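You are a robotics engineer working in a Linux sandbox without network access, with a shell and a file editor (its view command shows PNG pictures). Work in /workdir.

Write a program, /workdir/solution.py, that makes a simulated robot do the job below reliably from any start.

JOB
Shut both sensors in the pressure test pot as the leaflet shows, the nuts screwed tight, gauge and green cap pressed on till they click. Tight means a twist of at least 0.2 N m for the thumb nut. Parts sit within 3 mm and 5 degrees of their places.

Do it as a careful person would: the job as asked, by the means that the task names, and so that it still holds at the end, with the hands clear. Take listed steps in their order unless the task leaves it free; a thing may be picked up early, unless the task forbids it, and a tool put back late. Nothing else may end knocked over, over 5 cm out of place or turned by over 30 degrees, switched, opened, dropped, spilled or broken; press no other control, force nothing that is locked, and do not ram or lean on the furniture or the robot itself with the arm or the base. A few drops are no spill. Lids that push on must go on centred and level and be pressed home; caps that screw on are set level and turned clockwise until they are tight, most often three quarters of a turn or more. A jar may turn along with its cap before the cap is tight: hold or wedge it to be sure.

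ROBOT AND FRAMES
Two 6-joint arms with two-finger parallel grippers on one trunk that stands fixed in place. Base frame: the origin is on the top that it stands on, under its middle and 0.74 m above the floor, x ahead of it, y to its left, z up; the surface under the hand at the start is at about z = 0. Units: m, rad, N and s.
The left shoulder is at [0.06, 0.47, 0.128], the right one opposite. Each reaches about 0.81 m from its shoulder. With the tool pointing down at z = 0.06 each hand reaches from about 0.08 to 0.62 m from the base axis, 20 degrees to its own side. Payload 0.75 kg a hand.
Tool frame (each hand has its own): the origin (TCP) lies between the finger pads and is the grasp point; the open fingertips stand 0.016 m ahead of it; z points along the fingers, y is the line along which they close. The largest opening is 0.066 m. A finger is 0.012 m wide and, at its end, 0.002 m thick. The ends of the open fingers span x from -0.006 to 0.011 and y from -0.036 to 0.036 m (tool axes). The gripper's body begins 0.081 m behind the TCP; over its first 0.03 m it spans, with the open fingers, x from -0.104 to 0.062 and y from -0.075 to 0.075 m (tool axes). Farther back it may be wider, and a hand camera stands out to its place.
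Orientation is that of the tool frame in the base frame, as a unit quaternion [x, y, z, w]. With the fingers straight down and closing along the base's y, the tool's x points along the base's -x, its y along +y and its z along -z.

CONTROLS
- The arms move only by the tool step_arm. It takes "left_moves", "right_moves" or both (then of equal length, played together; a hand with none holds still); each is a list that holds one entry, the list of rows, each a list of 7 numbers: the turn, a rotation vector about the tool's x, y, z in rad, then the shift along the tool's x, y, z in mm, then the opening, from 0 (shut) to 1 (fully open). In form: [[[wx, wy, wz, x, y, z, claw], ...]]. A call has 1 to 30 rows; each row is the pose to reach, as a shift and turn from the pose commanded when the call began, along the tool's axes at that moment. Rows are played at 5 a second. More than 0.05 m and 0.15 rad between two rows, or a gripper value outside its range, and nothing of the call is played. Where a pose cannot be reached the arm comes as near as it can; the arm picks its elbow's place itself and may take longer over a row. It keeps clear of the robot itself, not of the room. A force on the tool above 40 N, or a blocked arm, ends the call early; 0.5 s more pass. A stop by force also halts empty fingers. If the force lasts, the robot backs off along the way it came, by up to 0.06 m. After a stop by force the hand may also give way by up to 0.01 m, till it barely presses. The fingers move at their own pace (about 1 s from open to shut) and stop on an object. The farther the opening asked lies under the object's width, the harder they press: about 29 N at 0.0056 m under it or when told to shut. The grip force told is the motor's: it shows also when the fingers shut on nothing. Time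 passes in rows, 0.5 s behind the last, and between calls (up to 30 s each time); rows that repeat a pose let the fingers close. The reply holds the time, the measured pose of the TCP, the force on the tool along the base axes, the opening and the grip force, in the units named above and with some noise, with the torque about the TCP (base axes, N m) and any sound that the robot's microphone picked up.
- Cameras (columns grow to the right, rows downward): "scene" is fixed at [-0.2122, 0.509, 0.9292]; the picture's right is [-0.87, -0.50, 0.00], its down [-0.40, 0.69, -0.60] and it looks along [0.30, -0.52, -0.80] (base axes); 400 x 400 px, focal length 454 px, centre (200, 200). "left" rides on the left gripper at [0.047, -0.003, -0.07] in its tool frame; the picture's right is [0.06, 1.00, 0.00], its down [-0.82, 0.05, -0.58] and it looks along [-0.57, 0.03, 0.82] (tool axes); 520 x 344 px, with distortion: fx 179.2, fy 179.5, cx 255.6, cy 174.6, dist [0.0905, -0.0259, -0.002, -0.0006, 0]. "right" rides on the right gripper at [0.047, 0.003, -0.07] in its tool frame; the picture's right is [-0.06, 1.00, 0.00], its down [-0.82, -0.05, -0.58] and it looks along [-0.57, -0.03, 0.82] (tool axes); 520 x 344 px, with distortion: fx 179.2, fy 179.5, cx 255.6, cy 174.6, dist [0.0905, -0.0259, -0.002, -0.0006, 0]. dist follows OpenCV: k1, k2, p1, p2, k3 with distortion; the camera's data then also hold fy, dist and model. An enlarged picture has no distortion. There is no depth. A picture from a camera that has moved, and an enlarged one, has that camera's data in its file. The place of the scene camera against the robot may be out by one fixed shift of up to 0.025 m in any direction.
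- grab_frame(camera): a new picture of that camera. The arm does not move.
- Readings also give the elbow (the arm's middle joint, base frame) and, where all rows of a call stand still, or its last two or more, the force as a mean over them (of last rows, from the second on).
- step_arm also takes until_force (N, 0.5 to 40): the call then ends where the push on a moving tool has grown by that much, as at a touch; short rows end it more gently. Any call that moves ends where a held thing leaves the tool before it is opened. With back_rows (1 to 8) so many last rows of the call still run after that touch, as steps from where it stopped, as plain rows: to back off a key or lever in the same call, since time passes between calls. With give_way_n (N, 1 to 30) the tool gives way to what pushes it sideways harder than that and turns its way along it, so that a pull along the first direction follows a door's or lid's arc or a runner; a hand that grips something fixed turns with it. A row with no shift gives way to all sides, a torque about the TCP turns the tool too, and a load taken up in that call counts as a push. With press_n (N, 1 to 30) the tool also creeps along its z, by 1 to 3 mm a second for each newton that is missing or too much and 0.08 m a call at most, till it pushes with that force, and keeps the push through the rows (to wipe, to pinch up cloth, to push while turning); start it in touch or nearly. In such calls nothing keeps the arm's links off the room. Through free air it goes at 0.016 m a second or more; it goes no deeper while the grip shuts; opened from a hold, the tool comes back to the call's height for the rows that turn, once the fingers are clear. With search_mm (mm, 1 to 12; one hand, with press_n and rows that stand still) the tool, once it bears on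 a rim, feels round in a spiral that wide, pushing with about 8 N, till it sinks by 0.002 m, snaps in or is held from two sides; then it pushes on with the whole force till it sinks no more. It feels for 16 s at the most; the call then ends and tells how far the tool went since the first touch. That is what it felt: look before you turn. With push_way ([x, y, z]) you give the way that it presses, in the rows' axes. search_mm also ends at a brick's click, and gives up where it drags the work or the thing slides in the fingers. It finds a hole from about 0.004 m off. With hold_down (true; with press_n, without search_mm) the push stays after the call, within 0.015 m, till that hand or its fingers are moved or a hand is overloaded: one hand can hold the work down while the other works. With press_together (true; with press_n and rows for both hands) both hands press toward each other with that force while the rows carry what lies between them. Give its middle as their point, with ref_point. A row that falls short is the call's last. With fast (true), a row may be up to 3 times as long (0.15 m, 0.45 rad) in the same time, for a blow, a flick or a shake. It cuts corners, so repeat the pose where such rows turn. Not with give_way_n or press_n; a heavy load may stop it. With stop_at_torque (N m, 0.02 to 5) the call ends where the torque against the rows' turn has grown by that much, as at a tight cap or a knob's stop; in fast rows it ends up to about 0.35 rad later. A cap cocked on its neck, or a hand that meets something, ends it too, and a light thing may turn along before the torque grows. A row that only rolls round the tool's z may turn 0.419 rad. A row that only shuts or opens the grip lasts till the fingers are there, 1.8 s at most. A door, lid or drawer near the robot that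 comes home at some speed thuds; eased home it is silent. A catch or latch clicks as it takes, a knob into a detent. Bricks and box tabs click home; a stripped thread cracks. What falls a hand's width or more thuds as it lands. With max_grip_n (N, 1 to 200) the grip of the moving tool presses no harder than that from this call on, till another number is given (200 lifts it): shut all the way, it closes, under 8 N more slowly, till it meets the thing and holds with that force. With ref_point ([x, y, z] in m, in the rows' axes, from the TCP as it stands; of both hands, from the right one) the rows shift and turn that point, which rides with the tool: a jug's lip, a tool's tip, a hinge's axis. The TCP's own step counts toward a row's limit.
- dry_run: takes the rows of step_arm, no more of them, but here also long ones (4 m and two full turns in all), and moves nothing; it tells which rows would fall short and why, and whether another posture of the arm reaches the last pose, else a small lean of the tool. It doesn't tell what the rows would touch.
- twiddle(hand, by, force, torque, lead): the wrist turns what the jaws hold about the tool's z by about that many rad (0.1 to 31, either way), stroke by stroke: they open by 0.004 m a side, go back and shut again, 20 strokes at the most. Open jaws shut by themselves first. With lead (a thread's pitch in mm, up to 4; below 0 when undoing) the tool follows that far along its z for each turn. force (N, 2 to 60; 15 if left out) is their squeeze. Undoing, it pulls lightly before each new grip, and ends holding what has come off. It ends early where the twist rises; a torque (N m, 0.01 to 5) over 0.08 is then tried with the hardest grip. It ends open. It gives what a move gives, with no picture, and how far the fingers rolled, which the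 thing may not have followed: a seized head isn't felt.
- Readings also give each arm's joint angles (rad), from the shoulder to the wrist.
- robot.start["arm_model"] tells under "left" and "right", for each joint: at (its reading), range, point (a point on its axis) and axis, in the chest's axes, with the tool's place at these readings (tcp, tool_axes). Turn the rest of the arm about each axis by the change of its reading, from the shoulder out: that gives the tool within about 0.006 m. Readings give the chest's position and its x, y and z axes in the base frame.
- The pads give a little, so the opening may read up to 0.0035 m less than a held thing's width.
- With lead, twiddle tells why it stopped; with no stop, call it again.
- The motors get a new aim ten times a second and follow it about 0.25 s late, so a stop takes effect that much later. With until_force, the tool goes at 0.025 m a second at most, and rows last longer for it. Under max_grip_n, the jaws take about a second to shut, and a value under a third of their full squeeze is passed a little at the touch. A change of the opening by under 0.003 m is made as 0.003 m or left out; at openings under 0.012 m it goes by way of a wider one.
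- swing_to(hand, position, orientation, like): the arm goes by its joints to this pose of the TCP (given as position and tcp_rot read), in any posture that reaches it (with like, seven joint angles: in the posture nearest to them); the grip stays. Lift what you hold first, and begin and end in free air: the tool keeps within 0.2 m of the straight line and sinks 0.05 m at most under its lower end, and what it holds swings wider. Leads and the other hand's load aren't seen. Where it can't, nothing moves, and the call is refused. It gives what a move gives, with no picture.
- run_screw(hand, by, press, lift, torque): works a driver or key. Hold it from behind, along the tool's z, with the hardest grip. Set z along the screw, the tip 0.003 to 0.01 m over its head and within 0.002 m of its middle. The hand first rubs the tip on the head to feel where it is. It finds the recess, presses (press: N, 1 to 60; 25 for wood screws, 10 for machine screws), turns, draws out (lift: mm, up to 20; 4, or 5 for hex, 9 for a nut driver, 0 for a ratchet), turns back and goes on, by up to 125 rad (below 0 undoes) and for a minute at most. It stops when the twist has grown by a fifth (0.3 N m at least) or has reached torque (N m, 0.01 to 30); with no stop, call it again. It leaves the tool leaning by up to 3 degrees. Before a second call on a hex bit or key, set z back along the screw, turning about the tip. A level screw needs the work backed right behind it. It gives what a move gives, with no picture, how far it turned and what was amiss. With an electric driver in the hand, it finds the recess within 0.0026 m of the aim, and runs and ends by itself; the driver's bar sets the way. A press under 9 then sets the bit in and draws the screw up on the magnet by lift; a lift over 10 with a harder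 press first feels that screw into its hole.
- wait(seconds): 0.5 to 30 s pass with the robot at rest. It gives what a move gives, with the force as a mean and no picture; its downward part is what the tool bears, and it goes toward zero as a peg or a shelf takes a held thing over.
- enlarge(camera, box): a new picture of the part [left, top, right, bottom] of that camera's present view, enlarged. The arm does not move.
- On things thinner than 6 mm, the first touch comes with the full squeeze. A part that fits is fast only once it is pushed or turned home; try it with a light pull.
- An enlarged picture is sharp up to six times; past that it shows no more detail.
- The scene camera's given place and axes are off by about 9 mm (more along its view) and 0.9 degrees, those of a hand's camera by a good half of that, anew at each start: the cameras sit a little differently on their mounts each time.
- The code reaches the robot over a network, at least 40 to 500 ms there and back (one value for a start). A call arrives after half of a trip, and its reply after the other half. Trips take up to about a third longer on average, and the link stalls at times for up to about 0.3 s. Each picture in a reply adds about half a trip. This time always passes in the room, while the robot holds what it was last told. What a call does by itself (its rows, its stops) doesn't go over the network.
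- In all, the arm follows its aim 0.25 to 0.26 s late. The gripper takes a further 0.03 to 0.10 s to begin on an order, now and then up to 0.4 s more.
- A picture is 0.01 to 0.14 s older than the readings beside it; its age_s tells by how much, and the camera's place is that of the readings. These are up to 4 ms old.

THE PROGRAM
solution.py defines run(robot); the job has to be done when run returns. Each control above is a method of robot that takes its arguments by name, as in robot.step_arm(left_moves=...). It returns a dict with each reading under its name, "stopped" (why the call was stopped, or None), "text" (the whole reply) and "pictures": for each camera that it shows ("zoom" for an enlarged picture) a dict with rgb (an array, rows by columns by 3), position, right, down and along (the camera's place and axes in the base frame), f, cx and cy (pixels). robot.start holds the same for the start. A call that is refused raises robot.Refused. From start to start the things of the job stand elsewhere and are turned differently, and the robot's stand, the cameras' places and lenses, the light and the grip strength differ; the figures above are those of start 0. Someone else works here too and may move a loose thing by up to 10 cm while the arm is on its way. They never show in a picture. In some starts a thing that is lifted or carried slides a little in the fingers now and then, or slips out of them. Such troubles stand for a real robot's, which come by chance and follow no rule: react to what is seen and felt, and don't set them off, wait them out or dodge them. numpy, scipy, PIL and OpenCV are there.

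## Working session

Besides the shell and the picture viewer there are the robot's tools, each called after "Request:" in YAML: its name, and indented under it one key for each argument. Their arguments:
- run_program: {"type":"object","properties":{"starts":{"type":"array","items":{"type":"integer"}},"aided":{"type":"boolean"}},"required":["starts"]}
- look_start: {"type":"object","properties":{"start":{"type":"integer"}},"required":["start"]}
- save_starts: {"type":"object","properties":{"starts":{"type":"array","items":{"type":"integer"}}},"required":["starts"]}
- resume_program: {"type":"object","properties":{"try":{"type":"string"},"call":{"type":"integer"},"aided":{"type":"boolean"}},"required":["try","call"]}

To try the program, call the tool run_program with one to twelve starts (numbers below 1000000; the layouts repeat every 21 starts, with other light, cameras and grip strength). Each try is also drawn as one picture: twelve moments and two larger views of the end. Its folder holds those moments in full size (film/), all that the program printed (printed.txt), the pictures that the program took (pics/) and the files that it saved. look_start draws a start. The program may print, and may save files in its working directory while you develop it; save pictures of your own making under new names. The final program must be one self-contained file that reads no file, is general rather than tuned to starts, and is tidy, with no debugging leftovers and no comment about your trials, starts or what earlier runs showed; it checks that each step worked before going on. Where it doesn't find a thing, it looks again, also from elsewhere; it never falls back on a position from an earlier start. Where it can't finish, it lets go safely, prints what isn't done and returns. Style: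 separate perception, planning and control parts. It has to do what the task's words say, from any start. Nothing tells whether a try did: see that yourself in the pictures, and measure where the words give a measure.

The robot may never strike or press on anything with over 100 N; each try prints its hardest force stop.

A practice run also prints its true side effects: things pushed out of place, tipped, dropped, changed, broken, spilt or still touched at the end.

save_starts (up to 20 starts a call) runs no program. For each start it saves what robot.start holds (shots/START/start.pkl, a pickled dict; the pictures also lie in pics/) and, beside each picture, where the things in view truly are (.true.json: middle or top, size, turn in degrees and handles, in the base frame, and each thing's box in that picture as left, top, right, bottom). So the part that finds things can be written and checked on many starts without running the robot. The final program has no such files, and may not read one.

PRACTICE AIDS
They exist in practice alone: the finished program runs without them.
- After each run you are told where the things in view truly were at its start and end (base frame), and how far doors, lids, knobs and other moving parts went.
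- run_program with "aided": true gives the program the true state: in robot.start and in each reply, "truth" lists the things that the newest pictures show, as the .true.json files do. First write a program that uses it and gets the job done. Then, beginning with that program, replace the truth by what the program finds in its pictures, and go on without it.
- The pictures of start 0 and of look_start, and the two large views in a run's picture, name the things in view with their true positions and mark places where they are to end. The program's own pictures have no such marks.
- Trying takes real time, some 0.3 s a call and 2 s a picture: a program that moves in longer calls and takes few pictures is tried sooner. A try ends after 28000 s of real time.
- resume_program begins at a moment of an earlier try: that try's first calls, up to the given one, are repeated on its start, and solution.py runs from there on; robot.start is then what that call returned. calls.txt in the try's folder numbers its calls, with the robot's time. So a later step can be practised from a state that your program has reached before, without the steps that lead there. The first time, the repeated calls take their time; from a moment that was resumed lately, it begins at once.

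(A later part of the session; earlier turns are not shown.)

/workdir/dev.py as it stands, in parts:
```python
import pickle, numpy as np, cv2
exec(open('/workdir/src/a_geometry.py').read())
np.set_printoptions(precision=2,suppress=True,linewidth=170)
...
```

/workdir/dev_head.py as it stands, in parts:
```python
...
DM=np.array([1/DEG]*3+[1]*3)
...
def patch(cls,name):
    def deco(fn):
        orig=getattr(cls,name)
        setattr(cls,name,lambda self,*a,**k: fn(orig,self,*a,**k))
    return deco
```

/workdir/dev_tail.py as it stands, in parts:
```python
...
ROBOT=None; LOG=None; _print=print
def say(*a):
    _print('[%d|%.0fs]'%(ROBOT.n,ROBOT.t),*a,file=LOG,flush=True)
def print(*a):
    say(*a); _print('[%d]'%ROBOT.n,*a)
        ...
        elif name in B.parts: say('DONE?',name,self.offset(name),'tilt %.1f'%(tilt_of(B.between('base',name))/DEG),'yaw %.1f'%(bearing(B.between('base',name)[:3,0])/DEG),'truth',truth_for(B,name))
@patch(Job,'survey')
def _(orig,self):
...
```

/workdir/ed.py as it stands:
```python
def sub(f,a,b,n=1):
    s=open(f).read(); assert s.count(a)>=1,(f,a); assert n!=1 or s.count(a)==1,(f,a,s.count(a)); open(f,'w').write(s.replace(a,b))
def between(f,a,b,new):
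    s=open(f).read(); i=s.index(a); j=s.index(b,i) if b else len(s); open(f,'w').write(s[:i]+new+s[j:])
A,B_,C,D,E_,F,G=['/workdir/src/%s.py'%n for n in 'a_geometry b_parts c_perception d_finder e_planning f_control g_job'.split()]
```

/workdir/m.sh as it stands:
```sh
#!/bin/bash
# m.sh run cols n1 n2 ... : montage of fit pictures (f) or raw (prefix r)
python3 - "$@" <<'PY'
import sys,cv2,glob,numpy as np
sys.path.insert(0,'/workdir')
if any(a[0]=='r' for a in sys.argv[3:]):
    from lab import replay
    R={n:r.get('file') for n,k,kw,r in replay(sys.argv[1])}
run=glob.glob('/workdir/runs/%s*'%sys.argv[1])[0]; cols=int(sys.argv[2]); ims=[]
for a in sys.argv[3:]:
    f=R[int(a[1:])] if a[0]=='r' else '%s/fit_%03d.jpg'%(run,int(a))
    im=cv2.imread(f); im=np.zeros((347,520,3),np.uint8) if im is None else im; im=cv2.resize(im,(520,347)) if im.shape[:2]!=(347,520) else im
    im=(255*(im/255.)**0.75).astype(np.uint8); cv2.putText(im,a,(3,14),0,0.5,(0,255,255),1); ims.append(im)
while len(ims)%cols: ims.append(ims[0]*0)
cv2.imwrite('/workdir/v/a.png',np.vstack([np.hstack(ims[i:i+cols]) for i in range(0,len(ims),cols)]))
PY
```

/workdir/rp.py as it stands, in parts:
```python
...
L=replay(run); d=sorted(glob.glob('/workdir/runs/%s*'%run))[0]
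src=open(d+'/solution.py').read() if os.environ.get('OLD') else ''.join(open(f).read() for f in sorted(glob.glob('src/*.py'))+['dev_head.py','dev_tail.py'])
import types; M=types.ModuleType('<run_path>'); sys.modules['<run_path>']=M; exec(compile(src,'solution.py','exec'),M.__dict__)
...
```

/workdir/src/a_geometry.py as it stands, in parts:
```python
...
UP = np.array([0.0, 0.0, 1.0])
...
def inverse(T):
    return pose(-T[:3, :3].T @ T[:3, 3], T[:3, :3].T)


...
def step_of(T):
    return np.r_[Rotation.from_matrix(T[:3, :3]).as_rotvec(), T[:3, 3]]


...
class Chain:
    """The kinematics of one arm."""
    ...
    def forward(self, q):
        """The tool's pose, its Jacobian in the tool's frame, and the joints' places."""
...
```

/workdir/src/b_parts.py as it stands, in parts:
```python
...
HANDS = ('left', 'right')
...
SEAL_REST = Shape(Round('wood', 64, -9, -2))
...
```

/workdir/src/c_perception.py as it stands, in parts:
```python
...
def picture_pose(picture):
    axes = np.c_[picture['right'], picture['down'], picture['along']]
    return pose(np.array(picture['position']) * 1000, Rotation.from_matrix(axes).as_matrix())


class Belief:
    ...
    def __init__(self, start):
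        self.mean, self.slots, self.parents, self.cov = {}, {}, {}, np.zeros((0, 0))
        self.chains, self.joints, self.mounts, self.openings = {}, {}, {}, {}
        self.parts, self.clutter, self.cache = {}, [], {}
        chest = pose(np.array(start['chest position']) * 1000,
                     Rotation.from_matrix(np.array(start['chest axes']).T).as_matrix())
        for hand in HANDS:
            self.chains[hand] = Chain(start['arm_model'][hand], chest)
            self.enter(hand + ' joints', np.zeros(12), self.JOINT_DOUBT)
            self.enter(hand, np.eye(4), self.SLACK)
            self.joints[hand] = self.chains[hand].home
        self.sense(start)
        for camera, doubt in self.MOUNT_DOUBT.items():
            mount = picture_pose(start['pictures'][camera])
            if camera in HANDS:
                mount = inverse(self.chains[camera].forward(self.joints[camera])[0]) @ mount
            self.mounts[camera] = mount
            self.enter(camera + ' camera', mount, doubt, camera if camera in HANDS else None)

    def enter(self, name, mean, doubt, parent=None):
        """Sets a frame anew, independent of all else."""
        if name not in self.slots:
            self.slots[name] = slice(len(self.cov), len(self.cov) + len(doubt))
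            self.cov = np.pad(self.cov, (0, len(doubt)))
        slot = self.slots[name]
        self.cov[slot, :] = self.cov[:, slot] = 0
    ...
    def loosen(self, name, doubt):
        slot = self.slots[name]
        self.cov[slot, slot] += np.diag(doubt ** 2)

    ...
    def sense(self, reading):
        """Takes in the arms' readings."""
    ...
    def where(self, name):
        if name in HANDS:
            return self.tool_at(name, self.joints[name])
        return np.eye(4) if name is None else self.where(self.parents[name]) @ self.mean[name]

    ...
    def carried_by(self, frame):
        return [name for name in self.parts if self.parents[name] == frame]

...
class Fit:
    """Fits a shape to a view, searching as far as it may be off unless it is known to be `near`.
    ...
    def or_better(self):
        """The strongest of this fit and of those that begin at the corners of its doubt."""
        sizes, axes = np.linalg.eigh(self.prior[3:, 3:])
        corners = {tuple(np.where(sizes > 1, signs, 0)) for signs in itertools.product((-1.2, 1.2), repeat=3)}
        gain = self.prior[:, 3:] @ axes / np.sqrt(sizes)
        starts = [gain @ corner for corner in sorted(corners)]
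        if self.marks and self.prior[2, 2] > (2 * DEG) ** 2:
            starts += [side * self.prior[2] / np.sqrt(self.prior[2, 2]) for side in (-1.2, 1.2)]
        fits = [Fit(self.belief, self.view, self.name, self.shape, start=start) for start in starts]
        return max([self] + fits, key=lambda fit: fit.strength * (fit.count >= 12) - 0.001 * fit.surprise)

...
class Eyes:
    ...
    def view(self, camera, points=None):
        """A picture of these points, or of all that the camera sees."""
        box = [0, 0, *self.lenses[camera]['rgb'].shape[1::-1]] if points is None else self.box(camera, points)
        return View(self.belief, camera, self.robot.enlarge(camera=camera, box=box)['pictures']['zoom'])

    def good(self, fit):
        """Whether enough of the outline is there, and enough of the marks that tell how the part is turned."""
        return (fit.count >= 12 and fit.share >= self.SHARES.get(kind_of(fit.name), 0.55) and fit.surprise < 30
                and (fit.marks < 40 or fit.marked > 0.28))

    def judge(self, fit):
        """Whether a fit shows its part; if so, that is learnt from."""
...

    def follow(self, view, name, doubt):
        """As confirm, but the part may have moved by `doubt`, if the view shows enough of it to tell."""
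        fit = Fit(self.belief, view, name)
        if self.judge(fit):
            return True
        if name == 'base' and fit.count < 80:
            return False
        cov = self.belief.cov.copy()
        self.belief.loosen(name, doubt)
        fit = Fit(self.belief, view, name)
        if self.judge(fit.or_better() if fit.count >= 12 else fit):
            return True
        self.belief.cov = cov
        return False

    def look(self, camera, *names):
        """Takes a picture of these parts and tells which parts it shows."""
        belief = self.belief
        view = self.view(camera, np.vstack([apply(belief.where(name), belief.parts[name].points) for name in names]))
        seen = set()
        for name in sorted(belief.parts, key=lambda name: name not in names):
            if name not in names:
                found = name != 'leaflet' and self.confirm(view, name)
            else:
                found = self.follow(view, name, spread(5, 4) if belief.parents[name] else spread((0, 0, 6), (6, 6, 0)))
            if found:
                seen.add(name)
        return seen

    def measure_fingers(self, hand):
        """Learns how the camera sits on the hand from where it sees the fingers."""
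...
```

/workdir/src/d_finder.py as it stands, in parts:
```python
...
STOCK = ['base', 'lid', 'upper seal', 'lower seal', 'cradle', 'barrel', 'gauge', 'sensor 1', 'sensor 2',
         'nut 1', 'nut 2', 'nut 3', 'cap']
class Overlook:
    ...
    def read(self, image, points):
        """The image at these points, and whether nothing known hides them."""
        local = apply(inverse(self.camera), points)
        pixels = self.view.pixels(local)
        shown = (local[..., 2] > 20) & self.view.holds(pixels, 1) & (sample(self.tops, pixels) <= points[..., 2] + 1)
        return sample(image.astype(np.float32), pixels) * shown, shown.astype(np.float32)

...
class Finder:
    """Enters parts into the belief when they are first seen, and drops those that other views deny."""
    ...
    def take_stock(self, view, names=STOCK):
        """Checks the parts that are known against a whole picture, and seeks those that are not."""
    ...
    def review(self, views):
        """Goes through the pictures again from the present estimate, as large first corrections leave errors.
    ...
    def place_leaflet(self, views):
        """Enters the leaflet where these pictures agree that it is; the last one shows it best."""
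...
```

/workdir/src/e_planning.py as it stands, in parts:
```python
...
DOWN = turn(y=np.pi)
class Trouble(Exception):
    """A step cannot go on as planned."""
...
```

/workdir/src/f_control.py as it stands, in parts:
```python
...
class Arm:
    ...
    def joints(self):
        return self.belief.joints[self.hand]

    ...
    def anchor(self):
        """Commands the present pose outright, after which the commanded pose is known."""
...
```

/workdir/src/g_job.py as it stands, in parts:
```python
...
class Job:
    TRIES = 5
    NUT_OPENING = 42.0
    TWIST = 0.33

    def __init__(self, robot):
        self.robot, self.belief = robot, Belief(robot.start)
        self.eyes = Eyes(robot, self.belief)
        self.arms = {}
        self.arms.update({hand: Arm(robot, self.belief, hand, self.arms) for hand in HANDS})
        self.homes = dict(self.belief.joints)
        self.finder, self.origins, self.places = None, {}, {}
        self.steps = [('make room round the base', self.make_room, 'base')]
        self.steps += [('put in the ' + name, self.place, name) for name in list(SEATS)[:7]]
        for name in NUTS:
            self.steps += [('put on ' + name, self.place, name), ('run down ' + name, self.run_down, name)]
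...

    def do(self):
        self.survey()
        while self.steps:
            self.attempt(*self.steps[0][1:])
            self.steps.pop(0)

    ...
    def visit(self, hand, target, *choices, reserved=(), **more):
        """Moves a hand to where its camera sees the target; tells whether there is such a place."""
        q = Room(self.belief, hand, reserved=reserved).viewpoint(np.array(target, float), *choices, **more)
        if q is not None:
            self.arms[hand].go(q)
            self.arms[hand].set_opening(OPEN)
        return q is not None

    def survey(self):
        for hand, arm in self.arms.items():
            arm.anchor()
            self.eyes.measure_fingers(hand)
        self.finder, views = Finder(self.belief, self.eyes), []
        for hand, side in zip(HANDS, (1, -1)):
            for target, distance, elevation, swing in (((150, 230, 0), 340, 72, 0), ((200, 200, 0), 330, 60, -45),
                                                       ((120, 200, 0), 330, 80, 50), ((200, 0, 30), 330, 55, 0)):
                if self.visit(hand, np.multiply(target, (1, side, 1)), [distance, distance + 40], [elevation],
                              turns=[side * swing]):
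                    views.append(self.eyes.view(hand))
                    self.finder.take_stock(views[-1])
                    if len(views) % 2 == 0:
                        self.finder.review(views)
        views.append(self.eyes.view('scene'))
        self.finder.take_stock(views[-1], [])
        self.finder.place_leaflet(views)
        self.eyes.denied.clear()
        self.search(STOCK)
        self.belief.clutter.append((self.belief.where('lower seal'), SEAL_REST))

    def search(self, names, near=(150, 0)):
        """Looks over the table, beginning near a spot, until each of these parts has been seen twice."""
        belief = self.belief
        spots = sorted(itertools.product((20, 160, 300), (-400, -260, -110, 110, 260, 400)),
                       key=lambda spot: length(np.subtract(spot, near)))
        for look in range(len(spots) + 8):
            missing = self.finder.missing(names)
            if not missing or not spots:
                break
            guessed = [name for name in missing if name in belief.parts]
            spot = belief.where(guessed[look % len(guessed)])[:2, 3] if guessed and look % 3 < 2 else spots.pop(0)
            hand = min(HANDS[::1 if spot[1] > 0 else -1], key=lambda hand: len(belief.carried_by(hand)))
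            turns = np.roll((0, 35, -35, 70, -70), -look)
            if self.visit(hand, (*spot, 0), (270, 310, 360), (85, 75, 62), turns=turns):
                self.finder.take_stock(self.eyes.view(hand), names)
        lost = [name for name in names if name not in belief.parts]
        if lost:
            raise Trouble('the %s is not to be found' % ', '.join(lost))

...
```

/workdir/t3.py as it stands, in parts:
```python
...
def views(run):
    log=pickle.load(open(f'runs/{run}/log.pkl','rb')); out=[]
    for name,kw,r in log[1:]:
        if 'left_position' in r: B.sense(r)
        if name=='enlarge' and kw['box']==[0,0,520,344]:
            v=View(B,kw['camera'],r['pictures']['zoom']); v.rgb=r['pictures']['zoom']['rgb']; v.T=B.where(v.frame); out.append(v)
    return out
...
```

```bash
cd /workdir; python3 - <<'E'
from ed import *
sub(C,'''            self.chains[hand] = Chain(start['arm_model'][hand], chest)
            self.enter(hand + ' joints', np.zeros(12), self.JOINT_DOUBT)
            self.enter(hand, np.eye(4), self.SLACK)
            self.joints[hand] = self.chains[hand].home
        self.sense(start)
        for camera, doubt in self.MOUNT_DOUBT.items():
            mount = picture_pose(start['pictures'][camera])
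            if camera in HANDS:
                mount = inverse(self.chains[camera].forward(self.joints[camera])[0]) @ mount
            self.mounts[camera] = mount
            self.enter(camera + ' camera', mount, doubt, camera if camera in HANDS else None)
''','''            self.chains[hand] = Chain(start['arm_model'][hand], chest)
            self.enter(hand, np.eye(4), self.SLACK)
            self.joints[hand] = self.chains[hand].home
        self.sense(start)
        for camera in self.MOUNT_DOUBT:
            carrier = self.chains[camera].forward(self.joints[camera])[0] if camera in HANDS else np.eye(4)
            self.mounts[camera] = inverse(carrier) @ picture_pose(start['pictures'][camera])
        self.forget()

    def forget(self):
        """Drops all that has been learnt from pictures."""
        self.parts.clear()
        for hand in HANDS:
            self.enter(hand + ' joints', np.zeros(12), self.JOINT_DOUBT)
            self.enter(hand, np.eye(4), self.SLACK)
        for camera, doubt in self.MOUNT_DOUBT.items():
            self.enter(camera + ' camera', self.mounts[camera], doubt, camera if camera in HANDS else None)
''')
sub(G,'''    def do(self):
        self.survey()
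        while''','''    def do(self):
        self.get_bearings()
        while''')
between(G,'''    def survey(self):''','''    def search(self''','''    def get_bearings(self):
        """Surveys the table; if the pictures do not agree with each other, anew and with the other hand first."""
        for tries, needed in enumerate((0.7, 0.7, 0.6, 0.4)):
            try:
                return self.survey(HANDS[::(-1) ** tries], needed)
            except (Trouble, self.robot.Refused) as trouble:
                print('Trouble:', trouble)
        raise Trouble('the table cannot be surveyed')

    def survey(self, hands, needed):
        """Finds all parts, and with them the errors of the arms and cameras."""
        self.belief.forget()
        for hand, arm in self.arms.items():
            arm.anchor()
            self.eyes.measure_fingers(hand)
        self.finder, views = Finder(self.belief, self.eyes), []
        for hand in hands:
            side = 1 if hand == 'left' else -1
            for target, distance, elevation, swing in self.OUTLOOKS:
                if self.visit(hand, np.multiply(target, (1, side, 1)), [distance, distance + 40], [elevation],
                              turns=[side * swing]):
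                    views.append(self.eyes.view(hand))
                    self.finder.take_stock(views[-1])
                    if len(views) in (2, 4, 6):
                        self.finder.review(views)
        if self.finder.review(views) < needed:
            raise Trouble('the pictures of the table do not agree')
        views.append(self.eyes.view('scene'))
        self.finder.take_stock(views[-1], [])
        self.finder.place_leaflet(views)
        self.eyes.denied.clear()
        self.search(STOCK)
        self.belief.clutter.append((self.belief.where('lower seal'), SEAL_REST))

''')
sub(G,'''    TWIST = 0.33
''','''    TWIST = 0.33
    # What a hand looks at on its side of the table: the spot, and its distance, elevation and swing.
    OUTLOOKS = [((150, 230, 0), 340, 72, 0), ((200, 200, 0), 330, 60, -45), ((120, 200, 0), 330, 80, 50),
                ((200, 0, 30), 330, 55, 0)]
''')
sub('dev_tail.py','''@patch(Job,'survey')''','''@patch(Finder,'review')
def _(orig,self,views):
    r=orig(self,views); say('review %.2f'%r); return r
@patch(Job,'get_bearings')''')
E
grep -v '\]   look\|votes\|stock\|CHECKP\|errors\|\]    left\|\]    right\|stroke' runs/049_start38/log.txt | cut -c1-200 | grep -A75 'put in the lid'
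```

```text
[254|558s] ===== put in the lid
[254|558s] pick lid right at [ 191.78 -209.63   33.55] lean 0 to [206.   -22.86 107.94]
[269|593s] held: width 20.9 vs plan [-0.1  -0.08  0.13 -0.04  0.03  0.69]
[272|599s] inspect lid [-0.72 -0.5  31.12] tilt 0.58 change [ 0.01  0.06  0.02  0.51  0.26 -0.  ]
[277|606s] inspect lid [-1.26  0.48 23.44] tilt 0.16 change [ 0.2  -0.02  0.09  0.95  1.41  0.12]
[279|613s]   peck lid [ 0.47 -0.12 12.8 ] F [-0.4, -3.1, -6.0]
[282|615s] inspect lid [-0.9   0.83  2.77] tilt 1.61 change [ 0.49 -1.52  0.46  1.48  0.89  0.24]
[282|615s] Trouble: the lid is not down
[282|615s] recover lid believed [206.83 -21.88 110.7 ] right truth [([0.204, -0.02, 0.128], 2)]
[290|626s] inspect lid [-0.89  0.06 35.64] tilt 0.17 change [-0.01 -0.22  0.55  0.46  0.58  0.42]
[294|631s] inspect lid [-0.05  0.41 23.58] tilt 0.30 change [0.08 0.11 0.15 0.54 0.63 0.51]
[298|642s]   peck lid [-0.07 -1.96 15.66] F [0.2, 2.9, -1.7]
[299|645s]   peck lid [-0.64 -0.59 17.89] F [2.0, 5.4, 3.9]
[302|647s] inspect lid [-0.42 -1.24 22.39] tilt 0.27 change [-0.41  0.27  0.13 -0.08  0.59  0.28]
[305|655s]   peck lid [-0.79  0.47 17.72] F [2.5, 7.0, 5.3]
[306|658s]   peck lid [-0.56  0.93 17.75] F [0.3, 4.5, 5.8]
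[309|660s] inspect lid [-2.61  1.45 26.11] tilt 0.33 change [-0.13  0.32  0.23  0.49  0.74  0.36]
[311|666s]   peck lid [-2.14 -0.95 17.93] F [1.0, 5.2, 4.8]
[312|669s]   peck lid [-1.37 -0.34 17.63] F [-1.1, 0.1, -0.8]
[315|670s] inspect lid [-2.44 -0.46 23.23] tilt 0.61 change [0.04 0.59 0.17 0.11 0.66 0.21]
[317|677s]   peck lid [ 0.08 -0.76 17.59] F [-2.3, -2.0, -1.0]
[318|679s]   peck lid [-0.04 -0.85 17.48] F [1.9, 7.2, 5.9]
[321|681s] inspect lid [-0.31 -1.15 21.58] tilt 0.44 change [0.08 0.51 0.06 0.38 0.96 0.2 ]
[323|687s]   peck lid [ 1.63 -0.29 17.93] F [1.1, 5.9, 5.0]
[324|690s]   peck lid [-0.74  0.41 17.91] F [1.4, 5.7, 6.9]
[327|692s] inspect lid [-2.34  0.53 23.69] tilt 0.51 change [0.09 0.31 0.53 0.45 0.89 0.15]
[329|698s]   peck lid [ 0.81 -1.73 17.76] F [0.2, 5.4, 5.5]
[330|700s]   peck lid [ 0.45  2.7  17.71] F [-0.9, 2.4, 2.2]
[333|702s] inspect lid [-0.35  3.17 24.29] tilt 0.16 change [-0.04  0.42  0.17 -0.01  0.32  0.42]
[335|708s]   peck lid [-1.37  0.26 17.73] F [2.4, 8.9, 8.3]
[336|711s]   peck lid [ 0.61 -1.12 17.81] F [2.0, 8.6, 8.5]
[339|713s] inspect lid [-0.51 -1.68 24.42] tilt 0.20 change [0.07 0.34 0.29 0.39 0.84 0.17]
[345|728s]   peck lid [-0.3   2.23 18.07] F [0.8, 3.6, 2.5]
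[346|731s]   peck lid [-0.3  -0.07 17.78] F [1.2, 7.9, 7.8]
[349|732s] inspect lid [-2.04  0.22 25.85] tilt 0.59 change [0.07 0.34 0.28 0.42 0.65 0.05]
[352|741s]   peck lid [ 0.42  0.01 17.77] F [-0.1, 3.8, 2.0]
[353|743s]   peck lid [-1.88  0.02 18.  ] F [-2.0, -4.0, -3.7]
[356|745s] inspect lid [-3.59  0.16 24.51] tilt 0.66 change [ 0.08  0.45  0.25  0.14  0.61 -0.01]
[359|754s]   peck lid [ 0.97 -1.19 17.49] F [1.3, 6.3, 6.7]
[360|756s]   peck lid [ 0.43  1.45 17.49] F [1.3, 5.7, 1.2]
[363|758s] inspect lid [ 0.4   0.91 23.24] tilt 0.32 change [0.05 0.38 0.36 0.25 0.62 0.35]
[366|766s]   peck lid [-1.75  0.22 17.62] F [2.1, 5.5, 0.4]
[367|769s]   peck lid [ 2.46  0.94 15.32] F [-0.9, -1.4, -2.4]
[370|772s] inspect lid [ 0.6  -0.68  9.44] tilt 10.67 change [ 1.87 11.36  2.86 -4.22  1.39  1.68]
[370|772s] Trouble: the lid is not down
[370|772s] recover lid believed [205.24 -23.23 117.37] right truth [([0.207, -0.02, 0.134], 11)]
[378|784s] inspect lid [-0.9   1.02 32.23] tilt 0.60 change [-0.22 -0.09  0.43  0.48  0.47  0.29]
[382|789s] inspect lid [-0.03  0.28 23.46] tilt 0.27 change [0.04 0.08 0.18 0.67 0.61 0.19]
[387|802s]   peck lid [ 0.01  0.61 12.8 ] F [-0.8, -2.4, -6.2]
[390|805s] inspect lid [-1.2  -0.07  0.79] tilt 0.15 change [0.05 0.02 0.07 0.73 0.35 0.36]
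[390|805s] release lid [-1.2  -0.07  0.79] F [0.6, -2.0, -5.3]
[394|810s] DONE? lid [-0.38  0.15  0.19] tilt 0.0 yaw 120.2 truth {'centre': [0.204, -0.02, 0.126], 'yaw': -92.0, 'tilt': 0, 'foot_top_z': [0.108, 0.143]}
[394|810s] ===== put on nut 1
[394|810s] pick nut 1 right at [ 296.48 -358.46   19.89] lean 0 to [267.89 -24.81 121.23]
[408|844s] held: width 23.8 vs plan [-1.05 -1.54 -1.46  0.1  -0.46  0.93]
[411|850s] inspect nut 1 [ 1.21 -0.22 31.52] tilt 0.26 change [-0.06 -0.35 -0.04  0.63  0.92  1.29]
[415|856s] inspect nut 1 [-2.61 -0.17 14.48] tilt 0.25 change [ 0.05  0.15  0.11 -0.37  0.9   0.15]
[419|867s]   peck nut 1 [0.11 0.28 6.44] F [2.6, 6.3, 5.1]
[421|867s] inspect nut 1 [-0.52  0.07  6.49] tilt 0.17 change [-0.06  0.09  0.07 -0.21  0.64  0.05]
[421|867s] release nut 1 [-0.52  0.07  6.49] F [2.6, 6.3, 5.1]
[425|872s] DONE? nut 1 [-0.54  0.22  6.41] tilt 0.9 yaw 90.0 truth {'centre': [0.266, -0.022, 0.134], 'yaw': -113.0, 'tilt': 0, 'foot_top_z': [0.127, 0.142]}
[425|872s] ===== run down nut 1
[479|995s] DONE? nut 1 [-0.6   0.15  1.23] tilt 0.2 yaw 90.0 truth {'centre': [0.269, -0.026, 0.129], 'yaw': -155.0, 'tilt': 0, 'foot_top_z': [0.122, 0.137]}
[479|995s] ===== put on nut 2
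[479|995s] pick nut 2 right at [ 313.04 -284.79   18.51] lean 15 to [180.67  29.73 121.05]
[492|1020s] held: width 22.3 vs plan [ 1.47 -2.07 -0.51  0.3  -0.25 -0.55]
[495|1028s] inspect nut 2 [-1.04  0.37 32.77] tilt 0.86 change [ 0.3   0.26 -0.07 -0.28  0.64  1.09]
[500|1036s] inspect nut 2 [-0.28 -0.48 16.79] tilt 0.51 change [-0.25  0.13  0.14 -0.27  1.46  0.28]
[503|1045s]   peck nut 2 [-2.01 -1.66  9.74] F [1.8, 6.0, 4.0]
[504|1047s]   peck nut 2 [ 0.01 -0.04  6.39] F [0.4, 2.0, 3.7]
[506|1047s] inspect nut 2 [-0.27 -0.25  6.4 ] tilt 0.41 change [-0.1   0.17  0.09 -0.21  0.29  0.01]
[506|1047s] release nut 2 [-0.27 -0.25  6.4 ] F [0.4, 2.0, 3.7]
[510|1052s] DONE? nut 2 [ 0.01 -0.17  6.21] tilt 1.1 yaw 90.0 truth {'centre': [0.178, 0.032, 0.134], 'yaw': -101.0, 'tilt': 0, 'foot_top_z': [0.127, 0.142]}
[510|1052s] ===== run down nut 2
[560|1166s] DONE? nut 2 [-0.    0.05  1.2 ] tilt 0.6 yaw 90.0 truth {'centre': [0.178, 0.032, 0.129], 'yaw': -146.0, 'tilt': 0, 'foot_top_z': [0.122, 0.137]}
[560|1166s] ===== put on nut 3
```

```bash
cd /workdir; cat > hk_yaw.py <<'E'
@patch(Arm,'approach')
def _(orig,self,T,beyond=0.0,free=True,way=UP):
    r=orig(self,T,beyond,free,way)
    if beyond:
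        for n in self.belief.carried_by(self.hand): say('  PK',n,step_of(inverse(JOB.places[n])@self.belief.between('base',n))*DM,'doubt',self.belief.doubt('base',n)*DM)
    return r
@patch(Job,'inspect')
def _(orig,self,arm,n):
    orig(self,arm,n); say('  IN',n,step_of(inverse(JOB.places[n])@self.belief.between('base',n))*DM, 'in hand',step_of(inverse(DOWN)@self.belief.mean[n])*DM)
E
OLD=1 python3 rp.py 049_start38 395 hk_yaw.py; grep 'PK lid\|IN lid' runs/rp/log.txt | cut -c1-200
```

```text
[282] Trouble: the lid is not down
[370] Trouble: the lid is not down
diverged at 396: step_arm
[272|599s]   IN lid [-0.27  0.51 -0.03 -0.07  0.87 31.12] in hand [  -0.17    0.21 -179.83   -3.51    0.04  -32.83]
[277|606s]   IN lid [ 0.16  0.01  0.2   1.04  0.86 23.44] in hand [  -0.16    0.2  -179.76   -3.49    0.04  -32.85]
[279|613s]   PK lid [ 0.09  0.24 -0.17 -0.34 -0.35 12.8 ] doubt [0.1  0.09 0.12 0.21 0.28 0.22]
[282|615s]   IN lid [ 0.5  -1.53 -0.06  1.17  0.36  2.77] in hand [  -2.46   -0.37 -179.32   -3.86   -0.09  -32.94]
[290|626s]   IN lid [-0.03 -0.16  0.5   0.5   0.74 35.64] in hand [  -3.05   -0.24 -178.46   -4.12   -0.06  -32.85]
[294|631s]   IN lid [-0.18  0.24  0.02  0.38 -0.16 23.58] in hand [  -3.02   -0.26 -178.35   -4.13   -0.08  -32.74]
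[298|642s]   PK lid [ 0.36  0.03 -0.26 -1.67  1.04 15.66] doubt [0.1  0.09 0.12 0.23 0.29 0.24]
[299|645s]   PK lid [ 0.45 -0.17  0.15 -0.19  0.85 17.89] doubt [0.1  0.1  0.13 0.24 0.29 0.25]
[302|647s]   IN lid [-0.11  0.25  0.34 -0.86  0.99 22.39] in hand [  -2.8     0.49 -178.25   -3.76    0.11  -32.83]
[305|655s]   PK lid [ 0.36 -0.25  0.18  0.81  0.45 17.72] doubt [0.1  0.09 0.3  0.21 0.28 0.22]
[306|658s]   PK lid [ 0.25 -0.3   0.15  1.08  0.02 17.75] doubt [0.1  0.09 0.3  0.21 0.28 0.23]
[309|660s]   IN lid [ 0.3  -0.14  0.37  2.56  1.53 26.11] in hand [  -2.41    0.84 -178.08   -3.55    0.23  -32.81]
[311|666s]   PK lid [ 0.47 -0.36 -0.07  0.25  2.33 17.93] doubt [0.1  0.09 0.36 0.22 0.29 0.23]
[312|669s]   PK lid [ 0.54 -0.59  0.49  0.39  1.35 17.63] doubt [0.1  0.1  0.36 0.23 0.3  0.24]
[315|670s]   IN lid [ 0.61 -0.03  0.7   0.82  2.34 23.23] in hand [  -1.67    0.85 -177.93   -3.29    0.24  -32.77]
[317|677s]   PK lid [ 0.33 -0.48 -0.17 -0.7   0.32 17.59] doubt [0.1  0.09 0.4  0.22 0.29 0.23]
[318|679s]   PK lid [ 0.42 -0.4  -0.13 -0.71  0.46 17.48] doubt [0.1  0.09 0.4  0.22 0.29 0.23]
[321|681s]   IN lid [ 0.4   0.17 -0.02 -0.84  0.85 21.58] in hand [  -1.01    0.86 -177.9    -3.08    0.22  -32.71]
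[323|687s]   PK lid [ 0.32 -0.3   0.28 -1.07 -1.27 17.93] doubt [0.1  0.09 0.46 0.19 0.27 0.21]
[324|690s]   PK lid [ 0.4  -0.33  0.27  0.73  0.44 17.91] doubt [0.1  0.09 0.46 0.21 0.28 0.22]
[327|692s]   IN lid [ 0.5  -0.09  0.81  1.62  1.76 23.69] in hand [  -0.65    0.87 -177.45   -2.91    0.23  -32.71]
[329|698s]   PK lid [ 0.15 -0.33 -0.21 -1.9   0.16 17.76] doubt [0.1  0.09 0.36 0.21 0.28 0.22]
[330|700s]   PK lid [ 0.23 -0.31 -0.23  2.11 -1.74 17.71] doubt [0.1  0.09 0.36 0.23 0.29 0.24]
[333|702s]   IN lid [ 0.15 -0.04 -0.08  2.92 -1.29 24.29] in hand [  -0.27    0.87 -177.35   -2.78    0.23  -32.7 ]
[335|708s]   PK lid [ 0.2  -0.19  0.54  0.92  1.06 17.73] doubt [0.1  0.09 0.43 0.19 0.27 0.2 ]
[336|711s]   PK lid [ 0.22 -0.28 -0.03 -1.27  0.03 17.81] doubt [0.1  0.09 0.43 0.22 0.29 0.23]
[339|713s]   IN lid [ 0.2  -0.    0.23 -1.2   1.28 24.42] in hand [   0.11    0.84 -177.13   -2.65    0.22  -32.65]
[345|728s]   PK lid [ 0.4  -0.19 -0.77  2.08 -0.86 18.07] doubt [0.11 0.1  0.45 0.26 0.31 0.27]
[346|731s]   PK lid [ 0.36 -0.34  0.16  0.09  0.29 17.78] doubt [0.11 0.1  0.45 0.27 0.32 0.28]
[349|732s]   IN lid [ 0.59 -0.07  0.42  1.21  1.66 25.85] in hand [   0.52    0.82 -176.91   -2.52    0.23  -32.61]
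[352|741s]   PK lid [ 0.55 -0.25  0.36 -0.2  -0.37 17.77] doubt [0.1  0.09 0.47 0.22 0.29 0.23]
[353|743s]   PK lid [ 0.42 -0.49 -0.4   0.95  1.62 18.  ] doubt [0.1  0.1  0.47 0.24 0.31 0.25]
[356|745s]   IN lid [ 0.64 -0.14 -0.17  1.93  3.02 24.51] in hand [   1.08    0.78 -176.7    -2.35    0.24  -32.61]
[359|754s]   PK lid [ 0.42 -0.39 -0.64 -1.51 -0.24 17.49] doubt [0.1  0.09 0.49 0.23 0.3  0.24]
[360|756s]   PK lid [ 0.34 -0.33  0.15  1.04 -1.1  17.49] doubt [0.1  0.1  0.49 0.25 0.31 0.26]
[363|758s]   IN lid [ 0.26  0.19  0.56  0.58 -0.8  23.24] in hand [   1.46    0.8  -176.41   -2.18    0.24  -32.51]
[366|766s]   PK lid [ 0.56 -0.29  0.16  1.07  1.41 17.62] doubt [0.1  0.09 0.49 0.23 0.29 0.24]
[367|769s]   PK lid [ 0.34 -0.25 -0.77 -0.41 -2.6  15.32] doubt [0.1  0.1  0.49 0.25 0.31 0.26]
[370|772s]   IN lid [ 2.79 10.3   1.44 -0.89 -0.18  9.44] in hand [  18.66   -1.49 -172.69    2.63   -0.06  -30.79]
[378|784s]   IN lid [-0.11  0.6   0.21  1.34  0.27 32.23] in hand [  18.4    -1.24 -172.34    2.63    0.05  -30.74]
[382|789s]   IN lid [-0.18  0.2   0.23  0.26 -0.12 23.46] in hand [  18.4    -1.24 -172.18    2.62    0.06  -30.81]
[387|802s]   PK lid [ 0.14  0.18  0.17  0.52 -0.31 12.8 ] doubt [0.1  0.1  0.13 0.25 0.3  0.25]
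[390|805s]   IN lid [0.06 0.14 0.16 0.54 1.07 0.79] in hand [  18.35   -1.24 -172.04    2.64    0.07  -30.82]
```

```bash
cd /workdir; ./m.sh 049_start38 2 293 294 301 302 320 321
```

```text
(no output)
```

View /workdir/v/a.png

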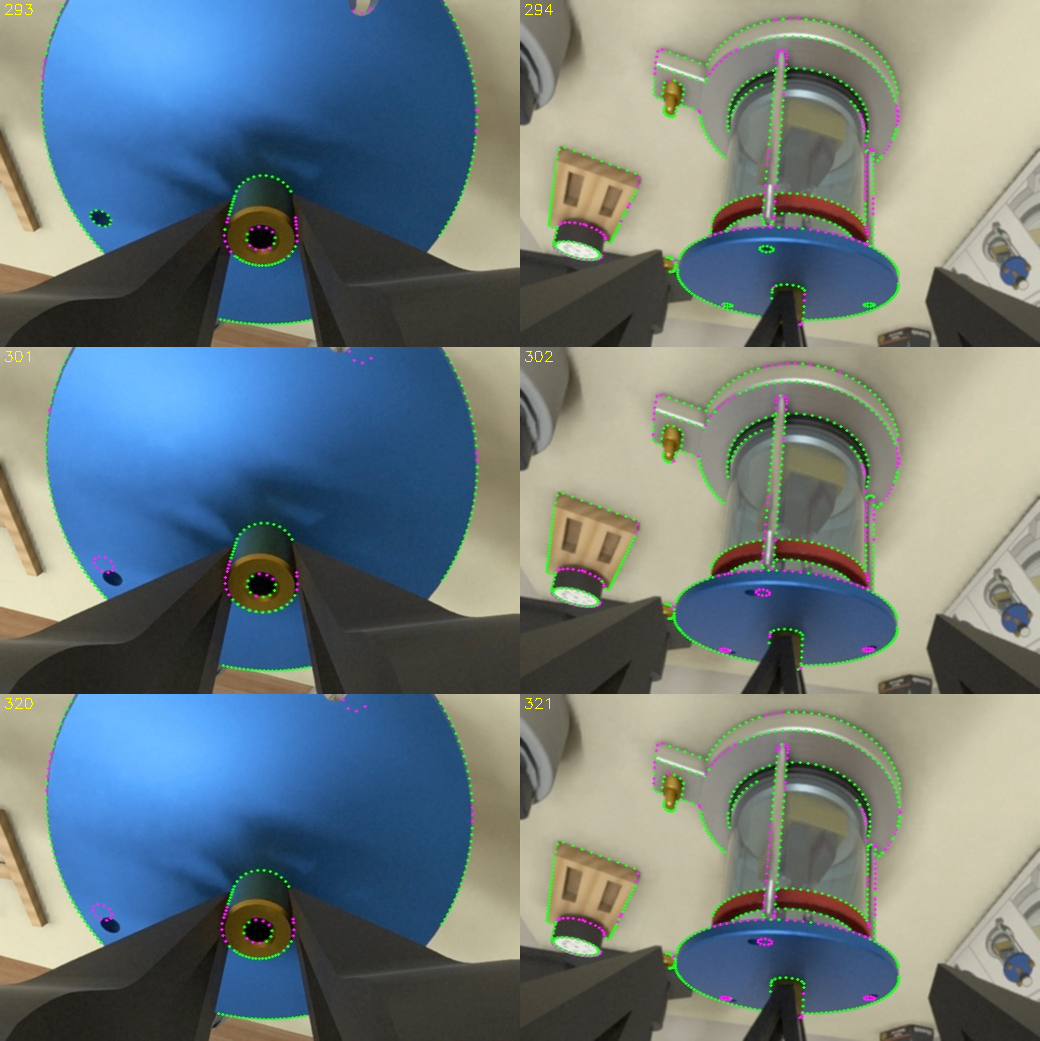

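```bash
cd /workdir; F='\]   look\|votes\|stock\|CHECKP\|errors\|\]    left\|\]    right\|stroke'; grep -v "$F" runs/049_start23/log.txt | cut -c1-180 | grep -A32 'press on the gauge'; grep -v "$F" runs/049_start57/log.txt | cut -c1-180 | grep -A26 'put in the sensor 2';  grep -v "$F" runs/049_start24/log.txt | cut -c1-180 | grep -A12 'put on nut 2'
```

```text
[620|1303s] ===== press on the gauge
[620|1303s] pick gauge right at [  25.89 -217.55   43.02] lean 15 to [217.96  -9.18 131.37]
[632|1326s] held: width 48.6 vs plan [ 0.11  0.21  0.05  0.19 -0.08  1.28]
[635|1332s] inspect gauge [-0.67 -1.36 33.45] tilt 0.23 change [ 0.02  0.08  0.08 -0.5   0.16  0.13]
[640|1339s] inspect gauge [-0.31 -0.22 17.73] tilt 0.13 change [-0.06  0.16  0.01 -0.72  0.15 -0.09]
[643|1348s]   peck gauge [0.03 1.14 9.2 ] F [-0.2, -3.0, -2.7]
[644|1350s]   peck gauge [-0.13  1.14  9.32] F [0.4, 4.9, 7.9]
[647|1352s] inspect gauge [-1.16  0.56 15.31] tilt 0.30 change [-0.17 -0.01 -0.08 -0.86 -0.21 -0.02]
[649|1358s]   peck gauge [-1.8  -1.19 11.25] F [-0.9, -0.8, -0.3]
[650|1361s]   peck gauge [0.01 1.14 8.66] F [-0.4, 0.8, -1.4]
[653|1363s] inspect gauge [0.05 0.27 8.5 ] tilt 0.52 change [-0.1   0.13  0.   -0.82  0.18  0.01]
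[653|1363s] Trouble: the gauge is not down
[653|1363s] recover gauge believed [218.04  -9.28 139.84] right truth [([0.22, -0.01, 0.162], 1)]
[660|1371s] inspect gauge [ 0.41 -0.9  34.19] tilt 0.12 change [ 0.03  0.   -0.   -0.7   0.33  0.21]
[664|1377s] inspect gauge [ 0.37 -0.   17.52] tilt 0.34 change [-0.09  0.15  0.09 -0.76  0.24 -0.05]
[667|1386s]   peck gauge [0.21 0.85 9.02] F [0.8, 5.1, 7.1]
[668|1388s]   peck gauge [0.98 0.92 6.99] F [0.3, -1.9, -2.5]
[671|1390s] inspect gauge [0.87 0.17 1.89] tilt 0.24 change [-0.16  0.1   0.03 -0.71  0.14 -0.11]
[672|1393s]   push 8 [array([0.3 , 1.01, 1.37])] miss [ 1.24 -0.44  1.37] 0.83 deg F [2.0, 4.4, 18.9] 
[673|1395s] HEARD snap
[673|1395s]   push 13 [array([0.62, 0.93, 0.43])] miss [ 1.27 -0.8   0.43] 1.19 deg F [4.8, 4.2, 17.7] snap
[674|1397s]   push 12 [array([0.62, 0.93, 0.43])] miss [ 1.27 -0.8   0.43] 1.19 deg F [5.6, 3.1, 18.4] snap
[675|1398s] release gauge [0.69 1.12 0.44] F [0.8, 4.7, 7.7]
[679|1402s] DONE? gauge [ 0.36  0.3  -0.14] tilt 0.6 yaw 105.0 truth {'centre': [0.22, -0.01, 0.153], 'yaw': -84.0, 'tilt': 0, 'foot_top_z': [0.132, 0.175]}
[679|1402s] ===== press on the cap
[679|1402s] pick cap right at [ 106.69 -310.42   19.66] lean 20 to [126.27  -7.54  23.74]
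[692|1434s] held: width 11.9 vs plan [ 0.44  0.54  0.07 -0.63 -0.75  0.09]
[696|1444s] inspect cap [ 0.49 -0.26 24.6 ] tilt 0.12 change [ 0.01 -0.02  0.02  0.25  0.26 -0.65]
[700|1450s] inspect cap [-0.63 -0.83 18.21] tilt 0.10 change [ 0.03  0.02  0.06  0.35  0.46 -0.15]
[702|1456s]   peck cap [ 0.52 -0.37 10.05] F [-0.1, -3.2, -1.6]
[703|1458s]   peck cap [ 0.87 -0.03  7.29] F [1.0, 0.2, -2.2]
[705|1458s] inspect cap [ 0.74 -0.65  7.1 ] tilt 0.07 change [ 0.03  0.02  0.05  0.56  0.3  -0.19]
[706|1461s]   push 8 [array([1.56, 0.19, 0.82])] miss [ 0.25 -1.53 -4.26] 1.23 deg F [2.8, 5.5, 8.7] 
[181|406s] ===== put in the sensor 2
[181|406s] pick sensor 2 right at [  78.41 -162.35   69.71] lean 0 to [193.64  13.64  33.08]
[194|436s] held: width 6.8 vs plan [ 0.09 -0.89  0.13 -0.45  0.28 -1.17]
[197|442s] inspect sensor 2 [ -2.1    2.07 107.49] tilt 0.96 change [ 0.02  1.13 -0.2   0.03  1.42  0.54]
[203|454s] inspect sensor 2 [ 0.09  0.79 22.9 ] tilt 0.39 change [ 0.24 -0.13 -0.2  -0.08  0.44 -0.43]
[206|463s]   peck sensor 2 [0.38 0.16 8.92] F [0.3, 1.5, -0.4]
[209|465s] inspect sensor 2 [0.89 1.09 3.09] tilt 1.62 change [-0.02 -1.74 -0.2   1.95  0.52  3.29]
[209|465s] Trouble: the sensor 2 is not down
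[209|465s] recover sensor 2 believed [195.03  12.92  36.27] right truth [([0.192, 0.016, 0.067], 0), ([0.212, 0.014, 0.067], 0)]
[219|480s] inspect sensor 2 [  0.05   2.35 103.69] tilt 1.85 change [ 0.19  2.    0.35  0.24  1.61 -3.25]
[223|488s] inspect sensor 2 [-1.19 -0.42 21.86] tilt 0.46 change [-0.43  0.08 -0.02 -1.58 -0.92  0.17]
[227|499s]   peck sensor 2 [ 1.32 -0.84  8.89] F [-2.2, -7.4, -3.0]
[230|501s] inspect sensor 2 [-0.33  0.24  0.36] tilt 0.07 change [-0.   -0.14  0.52 -0.05 -0.01 -0.38]
[230|501s] release sensor 2 [-0.33  0.24  0.36] F [-2.3, -8.1, -2.9]
[234|507s] DONE? sensor 2 [ 0.69  0.12 -0.25] tilt 0.7 yaw -0.3 truth {'centre': [0.192, 0.015, 0.067], 'yaw': -92.0, 'tilt': 0, 'foot_top_z': [0.033, 0.101]}
[234|507s] ===== put in the barrel
[234|507s] pick barrel left at [228.67 392.    87.01] lean 0 to [204.07  13.63  20.23]
[247|535s] held: width 4.3 vs plan [ 0.31  0.04 -0.01  1.18  0.12 -1.93]
[250|542s] inspect barrel [  0.78   0.92 116.97] tilt 0.56 change [ 0.15 -0.02 -0.12 -0.41 -0.23  0.51]
[255|552s] inspect barrel [ 0.56 -0.18 14.09] tilt 0.09 change [ 0.14  0.09 -0.03 -0.34 -0.18 -0.18]
[262|570s]   peck barrel [1.37 0.17 3.26] F [3.0, -6.4, 0.9]
[265|572s] inspect barrel [ 0.36  0.56 -0.05] tilt 0.08 change [ 0.07  0.11  0.09 -0.16  0.01  0.03]
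[265|572s] release barrel [ 0.36  0.56 -0.05] F [-0.4, 2.7, -3.3]
[269|577s] DONE? barrel [ 0.38  0.24 -0.23] tilt 0.2 yaw 90.0 truth {'centre': [0.201, 0.014, 0.065], 'yaw': -81.0, 'tilt': 0, 'foot_top_z': [0.02, 0.11]}
[269|577s] ===== put in the upper seal
[269|577s] pick upper seal left at [216.47 212.39  17.04] lean 0 to [203.87  13.49 104.5 ]
[282|605s] held: width 6.8 vs plan [-0.21  0.19 -0.88  1.81  2.2   1.09]
[371|732s] ===== put on nut 2
[371|732s] pick nut 2 right at [ 141.85 -336.49   15.74] lean 30 to [170.22  40.62 121.18]
[383|758s] STOPPED stopped in row 7 (right hand): the held thing left the tool; the commanded pose is now the measured one
[385|760s] Trouble: the nut 2 is not in the hand
[385|760s] recover nut 2 believed [ 136.54 -345.38   30.62] right truth [([0.16, -0.337, 0.008], 0), ([0.268, -0.005, 0.129], 0), ([0.288, -0.346, 0.008], 0)]
[394|774s] pick nut 2 right at [ 169.63 -335.87   17.07] lean 22 to [170.27  40.37 121.17]
[406|795s] held: width 22.3 vs plan [-0.32  0.55  0.12  0.77  0.27 -0.36]
[410|805s] inspect nut 2 [ 0.08  0.52 26.99] tilt 0.45 change [-0.26  0.39  0.04 -0.36  0.91 -0.47]
[414|810s] inspect nut 2 [ 0.1   0.49 16.27] tilt 0.27 change [ 0.02 -0.23 -0.03 -0.07  0.39  0.16]
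[416|815s]   peck nut 2 [-0.16 -0.92  5.76] F [1.7, 3.7, 1.7]
[418|815s] inspect nut 2 [-0.15 -0.11  5.84] tilt 0.15 change [-0.1   0.07 -0.07  0.22  0.78  0.08]
[418|815s] release nut 2 [-0.15 -0.11  5.84] F [1.7, 3.7, 1.7]
[422|820s] DONE? nut 2 [-0.24 -0.19  6.04] tilt 0.4 yaw 15.0 truth {'centre': [0.172, 0.042, 0.134], 'yaw': -155.0, 'tilt': 0, 'foot_top_z': [0.127, 0.142]}
```

```bash
cd /workdir; python3 - <<'E'
from ed import *
between(C,'''    def follow(self, view, name, doubt):''','''    def look(self''','''    def follow(self, view, name, doubt):
        """As confirm, but the part may have moved or turned by `doubt`, if the view shows enough of it to tell."""
        fit = Fit(self.belief, view, name)
        twisted = name == 'lid' and fit.marks >= 8 and fit.marked < 0.25
        if self.good(fit) and not twisted or fit.count < (80 if name == 'base' else 0):
            return self.judge(fit)
        cov = self.belief.cov.copy()
        self.belief.loosen(name, doubt)
        moved = Fit(self.belief, view, name)
        moved = moved.or_better() if moved.count >= 12 else moved
        if self.good(moved) and (not self.good(fit) or moved.marked > 0.5):
            return self.judge(moved)
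        self.belief.cov = cov
        return self.judge(fit)

''')
sub(C,'''        return max([self] + fits, key=lambda fit: fit.strength * (fit.count >= 12) - 0.001 * fit.surprise)''',
'''        return max([self] + fits, key=Fit.merit)

    def merit(self):
        return (self.strength + 0.03 * self.marked) * (self.count >= 12) - 0.001 * self.surprise''')
E
python3 rp.py 049_start38 345 hk_yaw.py; grep 'PK lid\|IN lid\|review' runs/rp/log.txt | cut -c1-200
```

```text
diverged at 54: step_arm
[8|15s] review 1.00
[12|28s] review 1.00
[16|40s] review 0.94
[20|52s] review 0.97
```

```bash
cd /workdir; cat hk_yaw.py > hk2.py; cat >> hk2.py <<'E'
_ns={}
exec(''.join(open(f).read() for f in ['/workdir/src/a_geometry.py','/workdir/src/b_parts.py','/workdir/src/c_perception.py']),_ns)
_ns['Fit']=Fit if 0 else _ns['Fit']
import types as _ty
def _rebind(f): return _ty.FunctionType(f.__code__,globals(),f.__name__,f.__defaults__,f.__closure__)
_newfollow=_rebind(_ns['Eyes'].follow); Fit.merit=_rebind(_ns['Fit'].merit); _newbetter=_rebind(_ns['Fit'].or_better)
@patch(Eyes,'follow')
def _(orig,self,*a): return _newfollow(self,*a) if ROBOT.n>=295 else orig(self,*a)
@patch(Fit,'or_better')
def _(orig,self): return _newbetter(self) if ROBOT.n>=295 else orig(self)
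E
OLD=1 python3 rp.py 049_start38 345 hk2.py; grep 'PK lid\|IN lid\|review' runs/rp/log.txt | cut -c1-200 | tail -n +5 | head -12
```

```text
[282] Trouble: the lid is not down
diverged at 308: step_arm
[290|626s]   IN lid [-0.03 -0.16  0.5   0.5   0.74 35.64] in hand [  -3.05   -0.24 -178.46   -4.12   -0.06  -32.85]
[294|631s]   IN lid [-0.18  0.24  0.02  0.38 -0.16 23.58] in hand [  -3.02   -0.26 -178.35   -4.13   -0.08  -32.74]
[298|642s]   PK lid [ 0.36  0.03 -0.26 -1.67  1.04 15.66] doubt [0.1  0.09 0.12 0.23 0.29 0.24]
[299|645s]   PK lid [ 0.45 -0.17  0.15 -0.19  0.85 17.89] doubt [0.1  0.1  0.13 0.24 0.29 0.25]
[302|647s]   IN lid [-0.19  0.24  6.09 -0.89  0.94 22.33] in hand [  -2.7     0.7  -172.47   -3.64    0.14  -32.88]
```

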